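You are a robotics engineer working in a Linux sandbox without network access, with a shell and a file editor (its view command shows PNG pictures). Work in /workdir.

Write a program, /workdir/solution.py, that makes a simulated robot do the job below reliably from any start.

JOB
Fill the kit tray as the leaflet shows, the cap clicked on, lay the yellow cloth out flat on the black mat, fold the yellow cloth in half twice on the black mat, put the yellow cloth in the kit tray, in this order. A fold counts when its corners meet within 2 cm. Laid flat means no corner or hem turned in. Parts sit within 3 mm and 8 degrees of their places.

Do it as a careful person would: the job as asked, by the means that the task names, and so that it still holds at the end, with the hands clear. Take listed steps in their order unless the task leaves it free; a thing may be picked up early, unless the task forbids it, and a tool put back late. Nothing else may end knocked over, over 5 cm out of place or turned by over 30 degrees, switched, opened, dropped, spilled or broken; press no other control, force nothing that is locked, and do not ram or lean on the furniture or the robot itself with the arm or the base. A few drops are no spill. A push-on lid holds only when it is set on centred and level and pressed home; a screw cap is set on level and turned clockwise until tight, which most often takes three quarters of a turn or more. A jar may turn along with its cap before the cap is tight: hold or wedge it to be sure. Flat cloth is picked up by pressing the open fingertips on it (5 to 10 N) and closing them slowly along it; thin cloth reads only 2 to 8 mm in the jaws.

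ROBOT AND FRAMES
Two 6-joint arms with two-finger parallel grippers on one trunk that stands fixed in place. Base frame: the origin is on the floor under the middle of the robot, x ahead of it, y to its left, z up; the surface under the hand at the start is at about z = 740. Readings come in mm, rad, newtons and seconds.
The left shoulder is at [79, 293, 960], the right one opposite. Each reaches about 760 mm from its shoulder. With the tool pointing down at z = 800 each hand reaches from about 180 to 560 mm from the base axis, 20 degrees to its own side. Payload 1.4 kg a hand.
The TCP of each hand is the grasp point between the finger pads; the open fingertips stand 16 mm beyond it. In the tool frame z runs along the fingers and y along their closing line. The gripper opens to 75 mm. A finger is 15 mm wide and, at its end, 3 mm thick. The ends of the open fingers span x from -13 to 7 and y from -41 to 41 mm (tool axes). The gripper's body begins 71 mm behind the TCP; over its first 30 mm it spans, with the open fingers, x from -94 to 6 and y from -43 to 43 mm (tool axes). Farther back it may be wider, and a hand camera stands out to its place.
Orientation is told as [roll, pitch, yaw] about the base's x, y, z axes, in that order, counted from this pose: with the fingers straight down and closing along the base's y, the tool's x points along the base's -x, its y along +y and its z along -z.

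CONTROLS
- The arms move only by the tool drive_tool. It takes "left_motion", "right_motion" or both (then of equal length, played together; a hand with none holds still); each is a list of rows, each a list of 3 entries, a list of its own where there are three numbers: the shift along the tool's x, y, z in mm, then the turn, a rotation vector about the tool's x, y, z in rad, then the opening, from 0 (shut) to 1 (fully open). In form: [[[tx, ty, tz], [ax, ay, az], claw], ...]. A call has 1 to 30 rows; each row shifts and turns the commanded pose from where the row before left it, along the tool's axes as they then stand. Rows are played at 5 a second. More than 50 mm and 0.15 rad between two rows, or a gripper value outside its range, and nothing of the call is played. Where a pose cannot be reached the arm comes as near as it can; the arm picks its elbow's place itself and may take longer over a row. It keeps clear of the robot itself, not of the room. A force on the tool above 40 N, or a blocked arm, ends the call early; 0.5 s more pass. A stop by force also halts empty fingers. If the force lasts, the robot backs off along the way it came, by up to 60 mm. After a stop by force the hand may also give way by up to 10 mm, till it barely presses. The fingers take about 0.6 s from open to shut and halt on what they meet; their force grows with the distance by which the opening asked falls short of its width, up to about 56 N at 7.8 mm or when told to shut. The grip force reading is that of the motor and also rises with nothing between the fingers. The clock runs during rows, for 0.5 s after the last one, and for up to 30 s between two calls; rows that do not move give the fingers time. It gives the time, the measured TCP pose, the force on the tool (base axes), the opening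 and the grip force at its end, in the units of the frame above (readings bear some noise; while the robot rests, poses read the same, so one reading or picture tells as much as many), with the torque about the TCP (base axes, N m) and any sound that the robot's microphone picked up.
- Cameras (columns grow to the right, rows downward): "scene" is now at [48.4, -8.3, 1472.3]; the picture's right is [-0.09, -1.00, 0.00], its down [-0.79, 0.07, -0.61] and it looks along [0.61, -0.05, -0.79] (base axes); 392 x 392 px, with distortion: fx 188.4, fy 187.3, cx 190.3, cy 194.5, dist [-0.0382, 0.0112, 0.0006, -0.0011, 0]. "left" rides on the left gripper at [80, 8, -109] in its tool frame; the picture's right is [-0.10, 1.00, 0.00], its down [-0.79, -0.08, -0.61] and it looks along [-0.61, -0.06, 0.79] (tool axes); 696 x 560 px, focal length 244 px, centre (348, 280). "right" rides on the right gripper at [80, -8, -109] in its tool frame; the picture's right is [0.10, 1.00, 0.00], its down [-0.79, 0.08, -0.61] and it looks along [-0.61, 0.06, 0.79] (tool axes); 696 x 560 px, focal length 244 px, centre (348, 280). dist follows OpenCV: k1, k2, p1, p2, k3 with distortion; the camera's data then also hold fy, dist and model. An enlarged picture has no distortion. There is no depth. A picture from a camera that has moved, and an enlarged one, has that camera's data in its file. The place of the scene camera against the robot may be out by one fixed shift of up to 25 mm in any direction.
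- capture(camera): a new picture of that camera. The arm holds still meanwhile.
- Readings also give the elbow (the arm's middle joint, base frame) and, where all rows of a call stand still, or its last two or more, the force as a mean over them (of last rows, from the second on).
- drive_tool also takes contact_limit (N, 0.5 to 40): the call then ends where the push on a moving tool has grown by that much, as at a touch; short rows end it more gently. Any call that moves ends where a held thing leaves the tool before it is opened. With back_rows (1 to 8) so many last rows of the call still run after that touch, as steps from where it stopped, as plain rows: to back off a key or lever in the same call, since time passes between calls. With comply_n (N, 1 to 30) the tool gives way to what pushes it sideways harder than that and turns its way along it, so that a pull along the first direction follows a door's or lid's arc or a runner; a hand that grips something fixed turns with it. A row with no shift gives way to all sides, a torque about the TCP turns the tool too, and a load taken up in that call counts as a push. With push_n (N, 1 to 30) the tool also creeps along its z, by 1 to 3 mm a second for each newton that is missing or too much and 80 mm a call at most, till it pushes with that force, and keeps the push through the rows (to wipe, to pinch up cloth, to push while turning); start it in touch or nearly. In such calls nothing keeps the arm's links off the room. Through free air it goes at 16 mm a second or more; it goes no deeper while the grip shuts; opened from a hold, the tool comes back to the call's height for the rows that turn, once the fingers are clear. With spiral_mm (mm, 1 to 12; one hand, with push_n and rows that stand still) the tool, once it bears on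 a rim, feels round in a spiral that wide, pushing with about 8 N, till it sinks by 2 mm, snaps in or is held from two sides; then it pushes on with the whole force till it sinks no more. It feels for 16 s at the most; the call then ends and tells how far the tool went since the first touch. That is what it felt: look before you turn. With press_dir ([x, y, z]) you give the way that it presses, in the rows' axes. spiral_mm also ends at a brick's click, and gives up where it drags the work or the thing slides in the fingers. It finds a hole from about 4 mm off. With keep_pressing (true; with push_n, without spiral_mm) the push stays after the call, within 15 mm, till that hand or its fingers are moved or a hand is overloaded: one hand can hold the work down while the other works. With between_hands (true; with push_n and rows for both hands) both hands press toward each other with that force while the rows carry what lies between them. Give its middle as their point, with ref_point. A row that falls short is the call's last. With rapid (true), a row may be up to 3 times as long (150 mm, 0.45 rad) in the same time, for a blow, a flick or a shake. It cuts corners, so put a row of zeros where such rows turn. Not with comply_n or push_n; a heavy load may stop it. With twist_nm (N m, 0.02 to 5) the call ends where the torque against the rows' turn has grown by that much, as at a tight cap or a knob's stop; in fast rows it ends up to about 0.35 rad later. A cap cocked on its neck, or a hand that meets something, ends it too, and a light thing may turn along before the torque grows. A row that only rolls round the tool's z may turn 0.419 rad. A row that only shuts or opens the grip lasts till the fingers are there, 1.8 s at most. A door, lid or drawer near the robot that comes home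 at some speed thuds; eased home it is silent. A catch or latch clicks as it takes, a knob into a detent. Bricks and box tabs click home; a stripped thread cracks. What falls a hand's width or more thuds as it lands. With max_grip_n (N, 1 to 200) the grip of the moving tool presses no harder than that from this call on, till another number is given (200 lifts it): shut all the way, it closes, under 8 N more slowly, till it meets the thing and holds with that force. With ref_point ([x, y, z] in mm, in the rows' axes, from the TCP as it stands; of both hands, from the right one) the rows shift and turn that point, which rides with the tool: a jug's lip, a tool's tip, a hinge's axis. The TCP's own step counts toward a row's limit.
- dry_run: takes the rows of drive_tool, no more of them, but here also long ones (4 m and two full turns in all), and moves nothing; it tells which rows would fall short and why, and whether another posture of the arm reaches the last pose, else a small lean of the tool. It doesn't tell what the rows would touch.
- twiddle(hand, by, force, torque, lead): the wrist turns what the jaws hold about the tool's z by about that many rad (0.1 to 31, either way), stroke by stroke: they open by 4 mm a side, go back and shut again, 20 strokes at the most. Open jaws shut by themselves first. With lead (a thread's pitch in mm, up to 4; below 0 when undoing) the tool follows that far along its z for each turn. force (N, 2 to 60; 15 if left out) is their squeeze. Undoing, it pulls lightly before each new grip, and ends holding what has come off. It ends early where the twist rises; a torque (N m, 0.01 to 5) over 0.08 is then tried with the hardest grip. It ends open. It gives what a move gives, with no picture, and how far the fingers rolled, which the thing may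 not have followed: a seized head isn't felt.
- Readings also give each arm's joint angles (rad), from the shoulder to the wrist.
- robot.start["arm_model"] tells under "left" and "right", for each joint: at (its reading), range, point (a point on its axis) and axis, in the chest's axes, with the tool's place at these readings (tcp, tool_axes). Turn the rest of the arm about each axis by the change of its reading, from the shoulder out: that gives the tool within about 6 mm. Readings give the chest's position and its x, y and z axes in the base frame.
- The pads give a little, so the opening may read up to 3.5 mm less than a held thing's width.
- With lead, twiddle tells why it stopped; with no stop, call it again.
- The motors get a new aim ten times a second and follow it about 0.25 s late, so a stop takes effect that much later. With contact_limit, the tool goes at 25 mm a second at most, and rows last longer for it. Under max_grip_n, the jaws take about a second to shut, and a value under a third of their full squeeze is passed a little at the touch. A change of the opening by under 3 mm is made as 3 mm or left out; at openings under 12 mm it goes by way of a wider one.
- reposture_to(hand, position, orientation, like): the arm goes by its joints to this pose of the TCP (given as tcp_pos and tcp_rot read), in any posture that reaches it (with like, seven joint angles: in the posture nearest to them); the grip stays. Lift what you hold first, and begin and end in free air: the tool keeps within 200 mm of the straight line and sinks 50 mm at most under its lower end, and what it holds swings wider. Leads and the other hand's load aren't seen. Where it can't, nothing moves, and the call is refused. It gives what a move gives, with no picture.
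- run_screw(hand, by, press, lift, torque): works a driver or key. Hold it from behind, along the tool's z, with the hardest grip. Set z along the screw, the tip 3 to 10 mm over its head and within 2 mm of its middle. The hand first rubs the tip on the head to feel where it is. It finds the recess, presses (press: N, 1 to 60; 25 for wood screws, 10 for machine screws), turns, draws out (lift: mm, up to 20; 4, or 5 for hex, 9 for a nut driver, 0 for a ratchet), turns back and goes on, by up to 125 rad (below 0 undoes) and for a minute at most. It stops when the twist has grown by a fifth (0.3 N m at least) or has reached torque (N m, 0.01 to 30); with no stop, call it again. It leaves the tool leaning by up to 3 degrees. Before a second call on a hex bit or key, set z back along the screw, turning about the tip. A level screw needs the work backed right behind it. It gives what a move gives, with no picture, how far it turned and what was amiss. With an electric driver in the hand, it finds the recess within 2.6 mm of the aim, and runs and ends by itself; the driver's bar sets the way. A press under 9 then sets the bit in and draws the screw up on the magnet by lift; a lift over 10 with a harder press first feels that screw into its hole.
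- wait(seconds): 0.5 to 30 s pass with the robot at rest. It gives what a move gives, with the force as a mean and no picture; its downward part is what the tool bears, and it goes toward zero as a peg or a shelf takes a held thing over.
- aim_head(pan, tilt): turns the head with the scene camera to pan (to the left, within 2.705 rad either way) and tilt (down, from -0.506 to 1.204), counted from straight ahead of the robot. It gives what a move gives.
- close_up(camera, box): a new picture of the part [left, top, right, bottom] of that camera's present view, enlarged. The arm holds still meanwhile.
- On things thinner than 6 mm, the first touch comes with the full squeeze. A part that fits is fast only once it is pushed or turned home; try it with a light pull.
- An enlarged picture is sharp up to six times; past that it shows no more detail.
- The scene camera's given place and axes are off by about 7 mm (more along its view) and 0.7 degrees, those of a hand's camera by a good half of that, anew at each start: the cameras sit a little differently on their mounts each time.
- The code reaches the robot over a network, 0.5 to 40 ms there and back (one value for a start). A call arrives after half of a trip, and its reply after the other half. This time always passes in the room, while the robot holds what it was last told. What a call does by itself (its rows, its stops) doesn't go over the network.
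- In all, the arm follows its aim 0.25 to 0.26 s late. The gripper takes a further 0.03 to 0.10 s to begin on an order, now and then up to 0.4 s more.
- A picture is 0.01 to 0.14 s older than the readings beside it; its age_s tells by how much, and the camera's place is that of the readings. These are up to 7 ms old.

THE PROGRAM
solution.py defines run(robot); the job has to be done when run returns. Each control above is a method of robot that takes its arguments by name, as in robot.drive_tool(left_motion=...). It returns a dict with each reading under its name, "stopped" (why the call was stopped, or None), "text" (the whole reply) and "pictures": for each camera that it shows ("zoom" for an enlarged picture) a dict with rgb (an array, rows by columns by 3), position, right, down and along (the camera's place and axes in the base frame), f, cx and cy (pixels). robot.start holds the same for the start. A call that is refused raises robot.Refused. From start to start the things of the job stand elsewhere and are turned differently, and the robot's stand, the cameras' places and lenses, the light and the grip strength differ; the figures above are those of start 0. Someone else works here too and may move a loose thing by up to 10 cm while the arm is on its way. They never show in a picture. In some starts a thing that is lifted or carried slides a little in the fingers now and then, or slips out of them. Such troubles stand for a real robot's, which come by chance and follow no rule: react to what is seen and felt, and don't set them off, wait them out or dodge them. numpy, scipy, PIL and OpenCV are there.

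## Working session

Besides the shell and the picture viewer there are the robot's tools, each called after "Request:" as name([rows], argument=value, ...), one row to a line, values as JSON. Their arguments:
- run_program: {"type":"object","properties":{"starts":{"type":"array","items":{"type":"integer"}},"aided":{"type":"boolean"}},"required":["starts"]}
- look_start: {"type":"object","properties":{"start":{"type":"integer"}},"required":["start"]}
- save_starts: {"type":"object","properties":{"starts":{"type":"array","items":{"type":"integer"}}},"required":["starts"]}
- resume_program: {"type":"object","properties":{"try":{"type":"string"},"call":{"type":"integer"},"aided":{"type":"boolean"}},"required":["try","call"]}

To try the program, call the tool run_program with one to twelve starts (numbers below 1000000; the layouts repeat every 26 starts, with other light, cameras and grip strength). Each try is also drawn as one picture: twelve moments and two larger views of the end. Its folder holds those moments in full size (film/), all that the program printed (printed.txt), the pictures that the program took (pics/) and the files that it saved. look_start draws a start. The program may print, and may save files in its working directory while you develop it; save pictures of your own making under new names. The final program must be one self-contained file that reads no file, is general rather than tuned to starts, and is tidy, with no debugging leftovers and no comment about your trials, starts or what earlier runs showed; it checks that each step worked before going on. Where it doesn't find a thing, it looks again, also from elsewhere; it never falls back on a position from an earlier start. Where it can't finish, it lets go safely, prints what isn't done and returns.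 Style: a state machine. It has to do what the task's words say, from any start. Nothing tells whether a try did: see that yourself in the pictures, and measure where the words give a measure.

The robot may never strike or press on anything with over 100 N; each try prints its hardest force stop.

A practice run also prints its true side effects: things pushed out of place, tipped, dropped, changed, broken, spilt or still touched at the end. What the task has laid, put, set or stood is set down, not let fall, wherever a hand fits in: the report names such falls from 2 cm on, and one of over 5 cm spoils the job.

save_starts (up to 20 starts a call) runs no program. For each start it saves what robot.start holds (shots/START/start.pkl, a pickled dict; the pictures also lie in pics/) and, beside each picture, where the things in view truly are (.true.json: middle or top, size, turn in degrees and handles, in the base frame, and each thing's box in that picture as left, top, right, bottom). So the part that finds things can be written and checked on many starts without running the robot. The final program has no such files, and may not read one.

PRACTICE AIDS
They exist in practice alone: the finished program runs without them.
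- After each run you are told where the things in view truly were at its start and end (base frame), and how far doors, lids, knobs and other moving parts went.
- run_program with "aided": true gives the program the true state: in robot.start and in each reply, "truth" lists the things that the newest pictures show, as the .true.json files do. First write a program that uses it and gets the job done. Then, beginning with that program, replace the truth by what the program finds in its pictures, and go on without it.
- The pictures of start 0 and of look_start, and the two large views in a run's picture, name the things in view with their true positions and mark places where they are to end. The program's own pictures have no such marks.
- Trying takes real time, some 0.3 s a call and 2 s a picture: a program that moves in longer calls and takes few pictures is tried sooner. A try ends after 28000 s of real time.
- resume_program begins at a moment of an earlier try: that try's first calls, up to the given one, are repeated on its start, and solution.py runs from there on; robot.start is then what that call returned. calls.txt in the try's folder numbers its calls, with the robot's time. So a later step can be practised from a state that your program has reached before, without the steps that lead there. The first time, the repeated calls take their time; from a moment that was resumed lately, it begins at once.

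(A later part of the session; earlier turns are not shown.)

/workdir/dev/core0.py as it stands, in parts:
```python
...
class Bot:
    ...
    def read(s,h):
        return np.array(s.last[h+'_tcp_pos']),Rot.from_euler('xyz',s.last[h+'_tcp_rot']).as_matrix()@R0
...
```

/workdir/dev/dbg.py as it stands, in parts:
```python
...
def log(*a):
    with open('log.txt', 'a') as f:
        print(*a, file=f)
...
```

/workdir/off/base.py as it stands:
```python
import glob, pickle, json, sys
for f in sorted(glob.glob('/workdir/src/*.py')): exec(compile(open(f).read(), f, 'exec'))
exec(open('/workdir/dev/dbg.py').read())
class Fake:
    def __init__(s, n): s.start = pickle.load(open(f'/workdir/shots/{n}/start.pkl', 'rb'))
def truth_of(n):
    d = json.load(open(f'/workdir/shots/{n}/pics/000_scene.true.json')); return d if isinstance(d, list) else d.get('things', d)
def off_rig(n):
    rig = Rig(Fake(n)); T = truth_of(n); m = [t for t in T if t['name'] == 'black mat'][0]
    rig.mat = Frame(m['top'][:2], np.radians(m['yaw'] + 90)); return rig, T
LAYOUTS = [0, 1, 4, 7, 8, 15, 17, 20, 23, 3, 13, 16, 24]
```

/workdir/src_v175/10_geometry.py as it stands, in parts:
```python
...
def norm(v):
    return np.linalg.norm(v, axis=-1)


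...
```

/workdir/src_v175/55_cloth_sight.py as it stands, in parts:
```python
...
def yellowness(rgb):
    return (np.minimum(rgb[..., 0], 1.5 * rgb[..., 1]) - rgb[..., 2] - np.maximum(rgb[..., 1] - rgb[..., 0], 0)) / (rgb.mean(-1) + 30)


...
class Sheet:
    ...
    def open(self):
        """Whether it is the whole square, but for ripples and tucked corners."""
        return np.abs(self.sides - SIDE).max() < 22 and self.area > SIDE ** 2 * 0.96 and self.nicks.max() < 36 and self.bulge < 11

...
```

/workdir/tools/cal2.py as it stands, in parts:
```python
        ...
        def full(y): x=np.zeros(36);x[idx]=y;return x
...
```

```bash
cd /workdir; sed -i "/if w\[0\]=='hang'/d" off/stages.py; python3 off/stages.py 169
```

```text
169/43   l                  laid   -1   3 |swivel   -1   2 |slip   -3   1 z 7 3 |down    4 -14 |out    7  -7 | 9
170/41   r                  laid   -9   1 |swivel   -9   1 |slip  -12  -3 z 13 11 |down    9  -2 |out   16  -8 | 36
170/98   r                  laid    3   3 |swivel    3   3 |slip    3  -4 z 12 10 |down   -2  -8 |out    6 -10 | 27
173/111  r 114/112 107/113 107/114 104/110 106/114 laid    0   7 |swivel    0   6 |slip    1   1 z 6 1 |down    3  -6 |out    7  -9 | 42
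173/114  r 94/110 111/112 114/109 laid    3   2 |swivel    4   3 |slip    2  -2 z 10 5 |down   -1 -12 |out    4  -7 | 25
173/121  l 112/110 110/112  laid   -1  11 |swivel   -2  11 |slip   -3   4 z 12 5 |down    4  -2 |out    7  -3 | 15
173/124  r 110/113 110/112  laid   -2   2 |swivel   -3   2 |slip   -4   0 z 10 7 |down    2  -4 |out    9  -5 | 15
173/127  r 105/91 94/106 102/90 111/101 94/92 80/104 98/86 laid  -28 -33 |swivel  -26 -34 |slip  -24 -29 z 26 13 |down   15 -23 |out   28 -42 | 54
173/128  r 110/118 111/114 116/116 laid   -5   0 |swivel   -5   1 |slip   -4  -2 z 18 6 |down    3  -5 |out   14 -12 | 19
174/112  r 114/102 110/114  laid    3   1 |swivel    3   0 |slip    3  -1 z 14 12 |down   -2  -7 |out    5  -9 | 10
174/131  l 110/90 98/93     laid    5  14 |swivel    5  13 |slip    3   7 z 12 6 |down    1  -8 |out    5  -5 | 20
174/133  r 101/100 110/115  laid   -3   4 |swivel   -3   4 |slip   -4   3 z 11 8 |down    7 -25 |out   11 -10 | 17
174/137  r 116/110 109/112  laid    8   3 |swivel    8   3 |slip    6  -1 z 16 11 |down   -2 -10 |out   -1  -4 | 20
174/140  r 114/116 115/112  laid    4   4 |swivel    4   5 |slip    4   3 z 8 2 |down    0  -9 |out    7  -7 | 13
174/147  l 110/112 112/110  laid   -1   8 |swivel   -2   8 |slip   -1   3 z 7 4 |down    1  -3 |out    7  -7 | 18
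174/150  r 114/96 109/114   laid   -5   4 |swivel   -5   4 |slip   -5   3 z 14 9 |down    2  -2 |out    8  -7 | 12
175/158  l 110/108 110/114  laid   -3   4 |swivel   -2   5 |slip   -2   3 z 13 4 |down    4  -5 |out   11 -12 | 19
175/160  l 113/110 110/93   laid   10   8 |swivel    9   8 |slip   11   6 z 7 5 |down   -6  -6 |out    3  -6 | 17
175/161  r 112/114 107/88   laid  -15 -22 |swivel  -14 -22 |slip  -16 -14 z 18 8 |down   11 -16 |out   22 -22 | 44
175/171  r 116/80 109/118   laid    8   4 |swivel    9   4 |slip    5  -1 z 8 7 |down   -7  -7 |out    2  -7 | 10
175/172  r 111/114 113/112  laid   -9   7 |swivel   -9   6 |slip  -10   3 z 17 7 |down   13 -23 |out   19 -10 | 23
175/175  r 107/98 110/108   laid   -5   4 |swivel   -5   4 |slip   -6   0 z 14 6 |down    9  -8 |out   18 -15 | 30
175/178  r 110/116 110/114  laid   -1   3 |swivel   -2   3 |slip   -2   2 z 17 14 |down    2  -4 |out    8  -7 | 24
175/179  r 106/107 110/112  laid   -1   2 |swivel   -1   3 |slip   -3   0 z 19 16 |down   -1  -5 |out    6  -5 | 10
175/181  r 112/86 110/100   laid  -28 -30 |swivel  -25 -32 |slip  -20 -26 z 29 3 |down   19 -26 |out   27 -40 | 72
```

```bash
cd /workdir; cat > off/reg.py <<'E'
import glob,re,sys,numpy as np
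np.set_printoptions(linewidth=200,suppress=True,precision=2)
R=[]
for d in sorted(glob.glob('/workdir/runs/*_start*')):
    r=int(d.split('/')[-1].split('_')[0])
    if r<int(sys.argv[1]): continue
    try: L=open(d+'/log.txt').read().split('\n')
    except: continue
    st='';rec={}
    for l in L:
        w=l.split()
        if not w: continue
        if w[0]=='STATE': st=w[1]
        if w[0]=='halve': rec={'arm':w[-3][0]}
        if w[0]=='far': rec['seen']=np.array(re.findall(r'-?\d+\.?\d*',l),float)
        if st in('quarter','halve') and w[0] in('slip','down','out','laid','pinned') and 'near' in l:
            v=np.array([eval(x) for x in re.findall(r'\[.*?\]',l)],float)[:,:2]; rec[w[0]]=v
            if w[0]=='out':
                s=rec['slip'];p=rec['pinned'];dn=rec['down']
                if np.linalg.norm(s[0]-s[1])>16 or np.linalg.norm(s[2]-s[3])>20: continue
                row=dict(near0=p[:2].mean(0),near=s[:2].mean(0),far=s[2:4].mean(0),seen=rec.get('seen',np.full(2,np.nan)),tip=s[4]-[22,-28],vs=v[:2].mean(0)-dn[4],moved=v[2:4].mean(0)-s[2:4].mean(0))
                R.append(row); print(d.split('/')[-1].replace('_start','/').ljust(8),rec['arm'],' '.join('|%s%4.0f%4.0f'%(k,*x) for k,x in row.items()))
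A={k:np.array([r[k] for r in R]) for k in R[0]}
for k in A: print(k,np.nanmean(A[k],0),np.nanstd(A[k],0))
ok=~np.isnan(A['seen'][:,0])
need=(A['far']+A['moved']-A['vs'])
for i in (0,1):
    for names in (['seen'],['seen','tip'],['seen','tip','near0'],['far','tip','near0'],['far','tip','near']):
        X=np.c_[np.ones(ok.sum()),np.array([A[n][ok,i] for n in names]).T]; c=np.linalg.lstsq(X,need[ok,i],rcond=None)[0]
        print(i,names,c,'sd',(need[ok,i]-X@c).std().round(1),'raw',need[ok,i].std().round(1))
E
python3 off/reg.py 169
```

```text
169/43   l |near0  -6   2 |near  -4   4 |far  -4   8 |seen nan nan |tip   0   3 |vs  26  36 |moved   2  -1
170/98   r |near0  -8  -8 |near  -6  -1 |far  -9   2 |seen nan nan |tip  -1   2 |vs  26  34 |moved  -2  -1
173/121  l |near0  -8  -5 |near  -0   2 |far  -8   8 |seen nan nan |tip   3   4 |vs  30  32 |moved   3   0
173/124  r |near0  -4   6 |near  -2   8 |far  -2   7 |seen nan nan |tip   4   3 |vs  36  34 |moved   2  -1
173/128  r |near0  -0   2 |near   1   4 |far   6   0 |seen nan nan |tip   2   2 |vs  30  28 |moved  -0  -1
174/112  r |near0  -8  -9 |near  -2  -0 |far  -5  14 |seen  -2   9 |tip   5   0 |vs  32  34 |moved   0  -1
174/131  l |near0   6  -6 |near   6 -10 |far   8 -12 |seen   9 -12 |tip   1   2 |vs  16  18 |moved  -0  -2
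174/133  r |near0   2   1 |near   5   4 |far   6 -10 |seen   6 -12 |tip   3   1 |vs  26  28 |moved  -4   2
174/137  r |near0  -9  -6 |near  -7  -4 |far  -4   7 |seen  -2   3 |tip   1   0 |vs  30  32 |moved -12   2
174/140  r |near0  -4  -2 |near  -2  -2 |far  -2   8 |seen   2   0 |tip   2   2 |vs  28  34 |moved  -2   1
174/147  l |near0  -4  -2 |near  -0   2 |far  -2   6 |seen  -0   0 |tip   5   1 |vs  34  28 |moved  -3  -0
174/150  r |near0  -2   4 |near   2   6 |far   0   6 |seen   2   2 |tip   4   2 |vs  29  32 |moved   3  -3
175/158  l |near0   0   2 |near   2   2 |far   2   0 |seen   2  -4 |tip   2   4 |vs  26  27 |moved   1  -2
175/160  l |near0   3   2 |near   4   3 |far   4  -2 |seen  11  -0 |tip   3   2 |vs  24  36 |moved  -2   2
175/171  r |near0  -2   1 |near   0   6 |far  -1   4 |seen   0   1 |tip   0   2 |vs  27  38 |moved  -0   0
175/172  r |near0   1  -2 |near   3   2 |far   2  -2 |seen   6  -4 |tip   3   2 |vs  28  25 |moved   2  -0
175/175  r |near0  -4   1 |near  -2   2 |far   0  -7 |seen   4  -4 |tip   0  -1 |vs  31  24 |moved  -6   6
175/178  r |near0  -6  -2 |near  -3   1 |far  -2   8 |seen  -0   1 |tip   4   0 |vs  39  28 |moved  -6  -1
175/179  r |near0 -12 -13 |near  -8  -7 |far  -9  10 |seen  -4   5 |tip   2   4 |vs  28  34 |moved  -1   0
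near0 [-3.45 -1.66] [4.59 4.75]
near [-0.63  1.18] [3.89 4.53]
far [-1.05  3.03] [4.81 6.78]
seen [ 2.37 -0.95] [4.11 5.5 ]
tip [2.26 1.84] [1.71 1.39]
vs [28.58 30.68] [4.84 4.83]
moved [-1.42 -0.05] [3.53 1.89]
0 ['seen'] [-35.4    1.99] sd 6.3 raw 10.3
0 ['seen', 'tip'] [-34.2    1.96  -0.45] sd 6.3 raw 10.3
0 ['seen', 'tip', 'near0'] [-24.22  -0.02  -0.53   1.85] sd 4.9 raw 10.3
0 ['far', 'tip', 'near0'] [-19.48  -2.1   -0.63   3.6 ] sd 4.4 raw 10.3
0 ['far', 'tip', 'near'] [-24.69  -1.61  -2.43   3.84] sd 3.5 raw 10.3
1 ['seen'] [-26.94   0.52] sd 3.9 raw 4.9
1 ['seen', 'tip'] [-25.4    0.5   -1.03] sd 3.7 raw 4.9
1 ['seen', 'tip', 'near0'] [-26.27   0.36  -1.15  -0.42] sd 3.2 raw 4.9
1 ['far', 'tip', 'near0'] [-27.06   0.35  -1.28  -0.36] sd 2.8 raw 4.9
1 ['far', 'tip', 'near'] [-26.21   0.44  -1.38  -0.39] sd 2.6 raw 4.9
```

```bash
cd /workdir; grep -h "   bed" runs/17[345]_start*/log.txt | cut -c1-140; sed -n 200,220p src/30_rig.py; sed -n 274,297p src/20_arm.py; sed -n 1,30p src/55_cloth_sight.py | grep -A4 "def yellowness"; sed -n '/^class Sheet/,$p' src/55_cloth_sight.py
```

```text
   bed [[35.0, 69.0], [-80.0, 48.0], [-47.0, -74.0], [61.0, -49.0]] [77. 75.]
   bed [[64.0, 63.0], [-73.0, 59.0], [-56.0, -65.0], [63.0, -53.0]] [71. 67.]
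   bed [[66.0, 50.0], [-54.0, 72.0], [-71.0, -46.0], [51.0, -70.0]] [71. 74.]
   bed [[72.0, 58.0], [-51.0, 72.0], [-53.0, -27.0], [56.0, -71.0]] [72. 77.]
   bed [[71.0, 64.0], [-55.0, 73.0], [-59.0, -91.0], [69.0, -33.0]] [78. 72.]
   bed [[49.0, 67.0], [-74.0, 62.0], [-63.0, -65.0], [66.0, -59.0]] [73. 68.]
   bed [[59.0, 67.0], [-61.0, 59.0], [-59.0, -65.0], [65.0, -58.0]] [66. 67.]
   bed [[-17.0, 69.0], [-32.0, 72.0], [-84.0, -95.0], [33.0, -54.0]] [74. 82.]
   bed [[61.0, 66.0], [-65.0, 63.0], [-54.0, -65.0], [49.0, -53.0]] [65. 67.]
   bed [[63.0, 62.0], [-63.0, 64.0], [-54.0, -57.0], [60.0, -63.0]] [68. 66.]
   bed [[67.0, 65.0], [-60.0, 65.0], [-58.0, -57.0], [67.0, -62.0]] [74. 68.]
   bed [[72.0, 50.0], [-66.0, 59.0], [-66.0, -63.0], [58.0, -68.0]] [73. 69.]
   bed [[77.0, 70.0], [-67.0, 63.0], [-34.0, -55.0], [43.0, -51.0]] [72. 71.]
   bed [[71.0, 28.0], [-33.0, 72.0], [-85.0, -36.0], [19.0, -87.0]] [79. 85.]
   bed [[70.0, 10.0], [-39.0, 60.0], [-84.0, -37.0], [39.0, -77.0]] [78. 74.]
   bed [[60.0, 64.0], [-65.0, 54.0], [-51.0, -66.0], [67.0, -61.0]] [69. 69.]
   bed [[54.0, 61.0], [-79.0, 59.0], [-52.0, -65.0], [78.0, -52.0]] [73. 67.]
   bed [[64.0, 69.0], [-51.0, 68.0], [-46.0, -57.0], [72.0, -58.0]] [76. 70.]
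   bed [[79.0, 59.0], [-49.0, 72.0], [-56.0, -54.0], [64.0, -64.0]] [79. 70.]
    def clearance(self, positions, axes, ignore=(), skim=0.0, gap=None, load=()):
        """For any number of hand poses, how far the hand keeps from the bench, the trunk and what stands about.

        The bench counts as lower by skim. The fingertips count only if their gap is given."""
        hand = np.vstack([Arm.HAND if gap is None else Arm.hand_balls(gap), *load])
        centres = positions[..., None, :] + hand[:, :3] @ np.swapaxes(axes, -1, -2)
        beam = self.shelf().max(0)
        gaps = [centres[..., 2] - TABLE_Z + skim, norm(np.maximum(centres - beam, 0)[..., ::2]), norm(centres[..., :2]) - 90]
        gaps += [norm(centres[..., :2] - arm.base) - 75 for arm in self.arms]
        for name, (frame, half, height) in self.obstacles.items():
            if name not in ignore:
                beyond = np.concatenate([np.abs(frame.local(centres)) - half, centres[..., 2:] - TABLE_Z - height], -1)
                gaps.append(norm(np.maximum(beyond, 0)))
        return (np.min(gaps, 0) - hand[:, 3]).min(-1)

    def allows(self, arm, positions, axes, room=0.12, clear=12.0, **options):
        positions = np.broadcast_to(positions, axes.shape[:-1])
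        good = np.array(arm.rough_joints(positions, axes)[1] > room)
        good[good] = self.clearance(positions[good], axes[good], **options) > clear
        return good

    @classmethod
    def hand_balls(cls, gap):
        """Like HAND, with the fingers as they stand at this gap."""
        finger = cls.FINGER + [0, gap / 2, 0, 0]
        return np.vstack([finger, finger * [1, -1, 1, 1], cls.HAND[2:]])

    def balls(self, positions, axes, gap=None):
        """Centres and radii of balls that cover the arm, for any number of its hand's poses.

        They fit the fingers closely if their gap is given."""
        azimuth, shoulder, elbow = np.moveaxis(self.link_angles(positions - self.error[12:15], axes)[0][..., :3, None], -2, 0)
        out = np.concatenate([np.cos(azimuth), np.sin(azimuth), 0 * azimuth], -1)
        joints = [np.r_[self.base, self.point[1, 2]] + self.error[12:15] + out * norm(self.point[1, :2] - self.base)]
        for length, angle in zip(self.lengths, (shoulder, shoulder + elbow)):
            joints.append(joints[-1] + length * (np.sin(angle) * out + np.cos(angle) * UP))
        wrist = positions + axes @ self.wrist
        palm = unit(wrist - joints[2])
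        motor = wrist + 63 * np.cross(palm, np.cross(UP, out))
        hand = np.vstack([self.HAND, [0, 0, 0, 25]]) if gap is None else self.hand_balls(gap)
        hand = hand[hand[:, 2] > -160]
        centres = [np.linspace(*joints[:2], 4, False, axis=-2), np.linspace(*joints[1:], 7, axis=-2),
                   np.stack([wrist, wrist - 55 * palm, motor], -2), positions[..., None, :] + hand[:, :3] @ np.swapaxes(axes, -1, -2)]
        return np.concatenate(centres, -2), np.r_[np.full(10, 40.0), 45, 40, 47, 37, hand[:, 3]]

def yellowness(rgb):
    return (np.minimum(rgb[..., 0], 1.5 * rgb[..., 1]) - rgb[..., 2] - np.maximum(rgb[..., 1] - rgb[..., 0], 0)) / (rgb.mean(-1) + 30)


def resample(contour, step=1.0):
class Sheet:
    """The outline of the cloth as it lies, and the four-sided shape that fits it.

    Seen along the heading nearest to yaw, the corners are far left, near left, near right and far right."""

    def __init__(self, outline, yaw=0.0):
        self.outline, self.area = outline, area(outline)
        centre, _, angle = cv2.minAreaRect(outline.astype(np.float32))
        frame = Frame(centre, yaw + wrap(4 * (np.radians(angle) - yaw)) / 4)
        self.tips = (frame.local(outline) @ box_corners([1, 1]).T).argmax(0)
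        lines = []
        for first, last in zip(self.tips, np.roll(self.tips, -1)):
            count = max((last - first) % len(outline), 12)
            points = outline[(first + np.arange(count // 10, count - count // 10)) % len(outline)]
            fit = cv2.fitLine(points.astype(np.float32), cv2.DIST_HUBER, 1.0, 0.01, 0.01).ravel().astype(float)
            along = fit[:2] * np.sign(fit[:2] @ (points[-1] - points[0]))
            lines.append((fit[2:] + left_of(along) * OUTLINE_BLUR, along))
        self.corners = np.array([a + u * cross2(b - a, v) / max(cross2(u, v), 0.3)
                                 for (a, u), (b, v) in zip(lines[-1:] + lines, lines)])
        self.centre = self.corners.mean(0)
        self.edges = np.roll(self.corners, -1, 0) - self.corners
        self.sides = norm(self.edges)
        self.diagonals = norm(self.corners[:2] - self.corners[2:])
        self.frame = Frame(self.centre, heading(self.edges[2] - self.edges[0] + left_of(self.edges[1] - self.edges[3])))
        self.half = np.array([self.sides[::2].mean(), self.sides[1::2].mean()]) / 2
        self.nicks = np.array([norm(outline - corner).min() for corner in self.corners])
        misses = np.abs(np.min(cross2(unit(self.edges), outline[:, None] - self.corners), 1) + OUTLINE_BLUR)
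        self.bulge = misses[(norm(outline[:, None] - self.corners) > 1.5 * self.nicks + 15).all(1)].max(initial=0)
        sharp = norm(outline[(self.tips + 10) % len(outline)] - outline[self.tips - 10]) < 16.8
        self.nicks[sharp & (self.nicks < 12)] *= 0.4

    @property
    def open(self):
        """Whether it is the whole square, but for ripples and tucked corners."""
        return np.abs(self.sides - SIDE).max() < 22 and self.area > SIDE ** 2 * 0.96 and self.nicks.max() < 36 and self.bulge < 11

    @property
    def flat(self):
        """Whether it is the whole square, with no corner or hem turned in."""
        return (self.open and np.abs(self.sides - SIDE - 2).max() < 7 and np.ptp(self.diagonals) < 8
                and self.nicks.max() < 5 and self.bulge < 7)

    @property
    def quartered(self):
        """Whether it is folded twice, with the corners meeting."""
        return np.abs(self.half - 65).max() < 12 and 14000 < self.area < 20500 and self.nicks.max() < 13

    @property
    def packed(self):
        """Whether it still is that pad, allowing for the sag that it gets in being carried."""
        return np.abs(self.sides - 117).max() < 26 and 13500 < self.area < 19200 and self.nicks.max() < 15
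```

```bash
cd /workdir; cat > /tmp/a.py <<'E'
exec(open('/workdir/off/base.py').read())
ims=[]
for f in ['175_start171/f01_flaps_left','174_start150/f01_flaps_left','174_start131/f01_flaps_left','175_start181/f01_flaps_left','175_start175/f01_flaps_left','175_start160/f02_flaps_right']:
    im=cv2.imread(f'runs/{f}.png'); y=yellowness(im[...,::-1].astype(np.float32))
    o=im.copy(); o[y>0.6]=(0,140,0); o[(y<=0.6)&(y>0.35)]=(0,255,255); o[(y<=0.35)&(y>0.2)]=(0,0,255); dots=(im==(255,0,0)).all(-1); o[dots]=(255,0,0)
    ims.append(o[130:400,60:640])
cv2.imwrite('view/a.png',np.vstack([np.hstack(ims[:3]),np.hstack(ims[3:])]))
E
python3 /tmp/a.py
```

```text
(no output)
```

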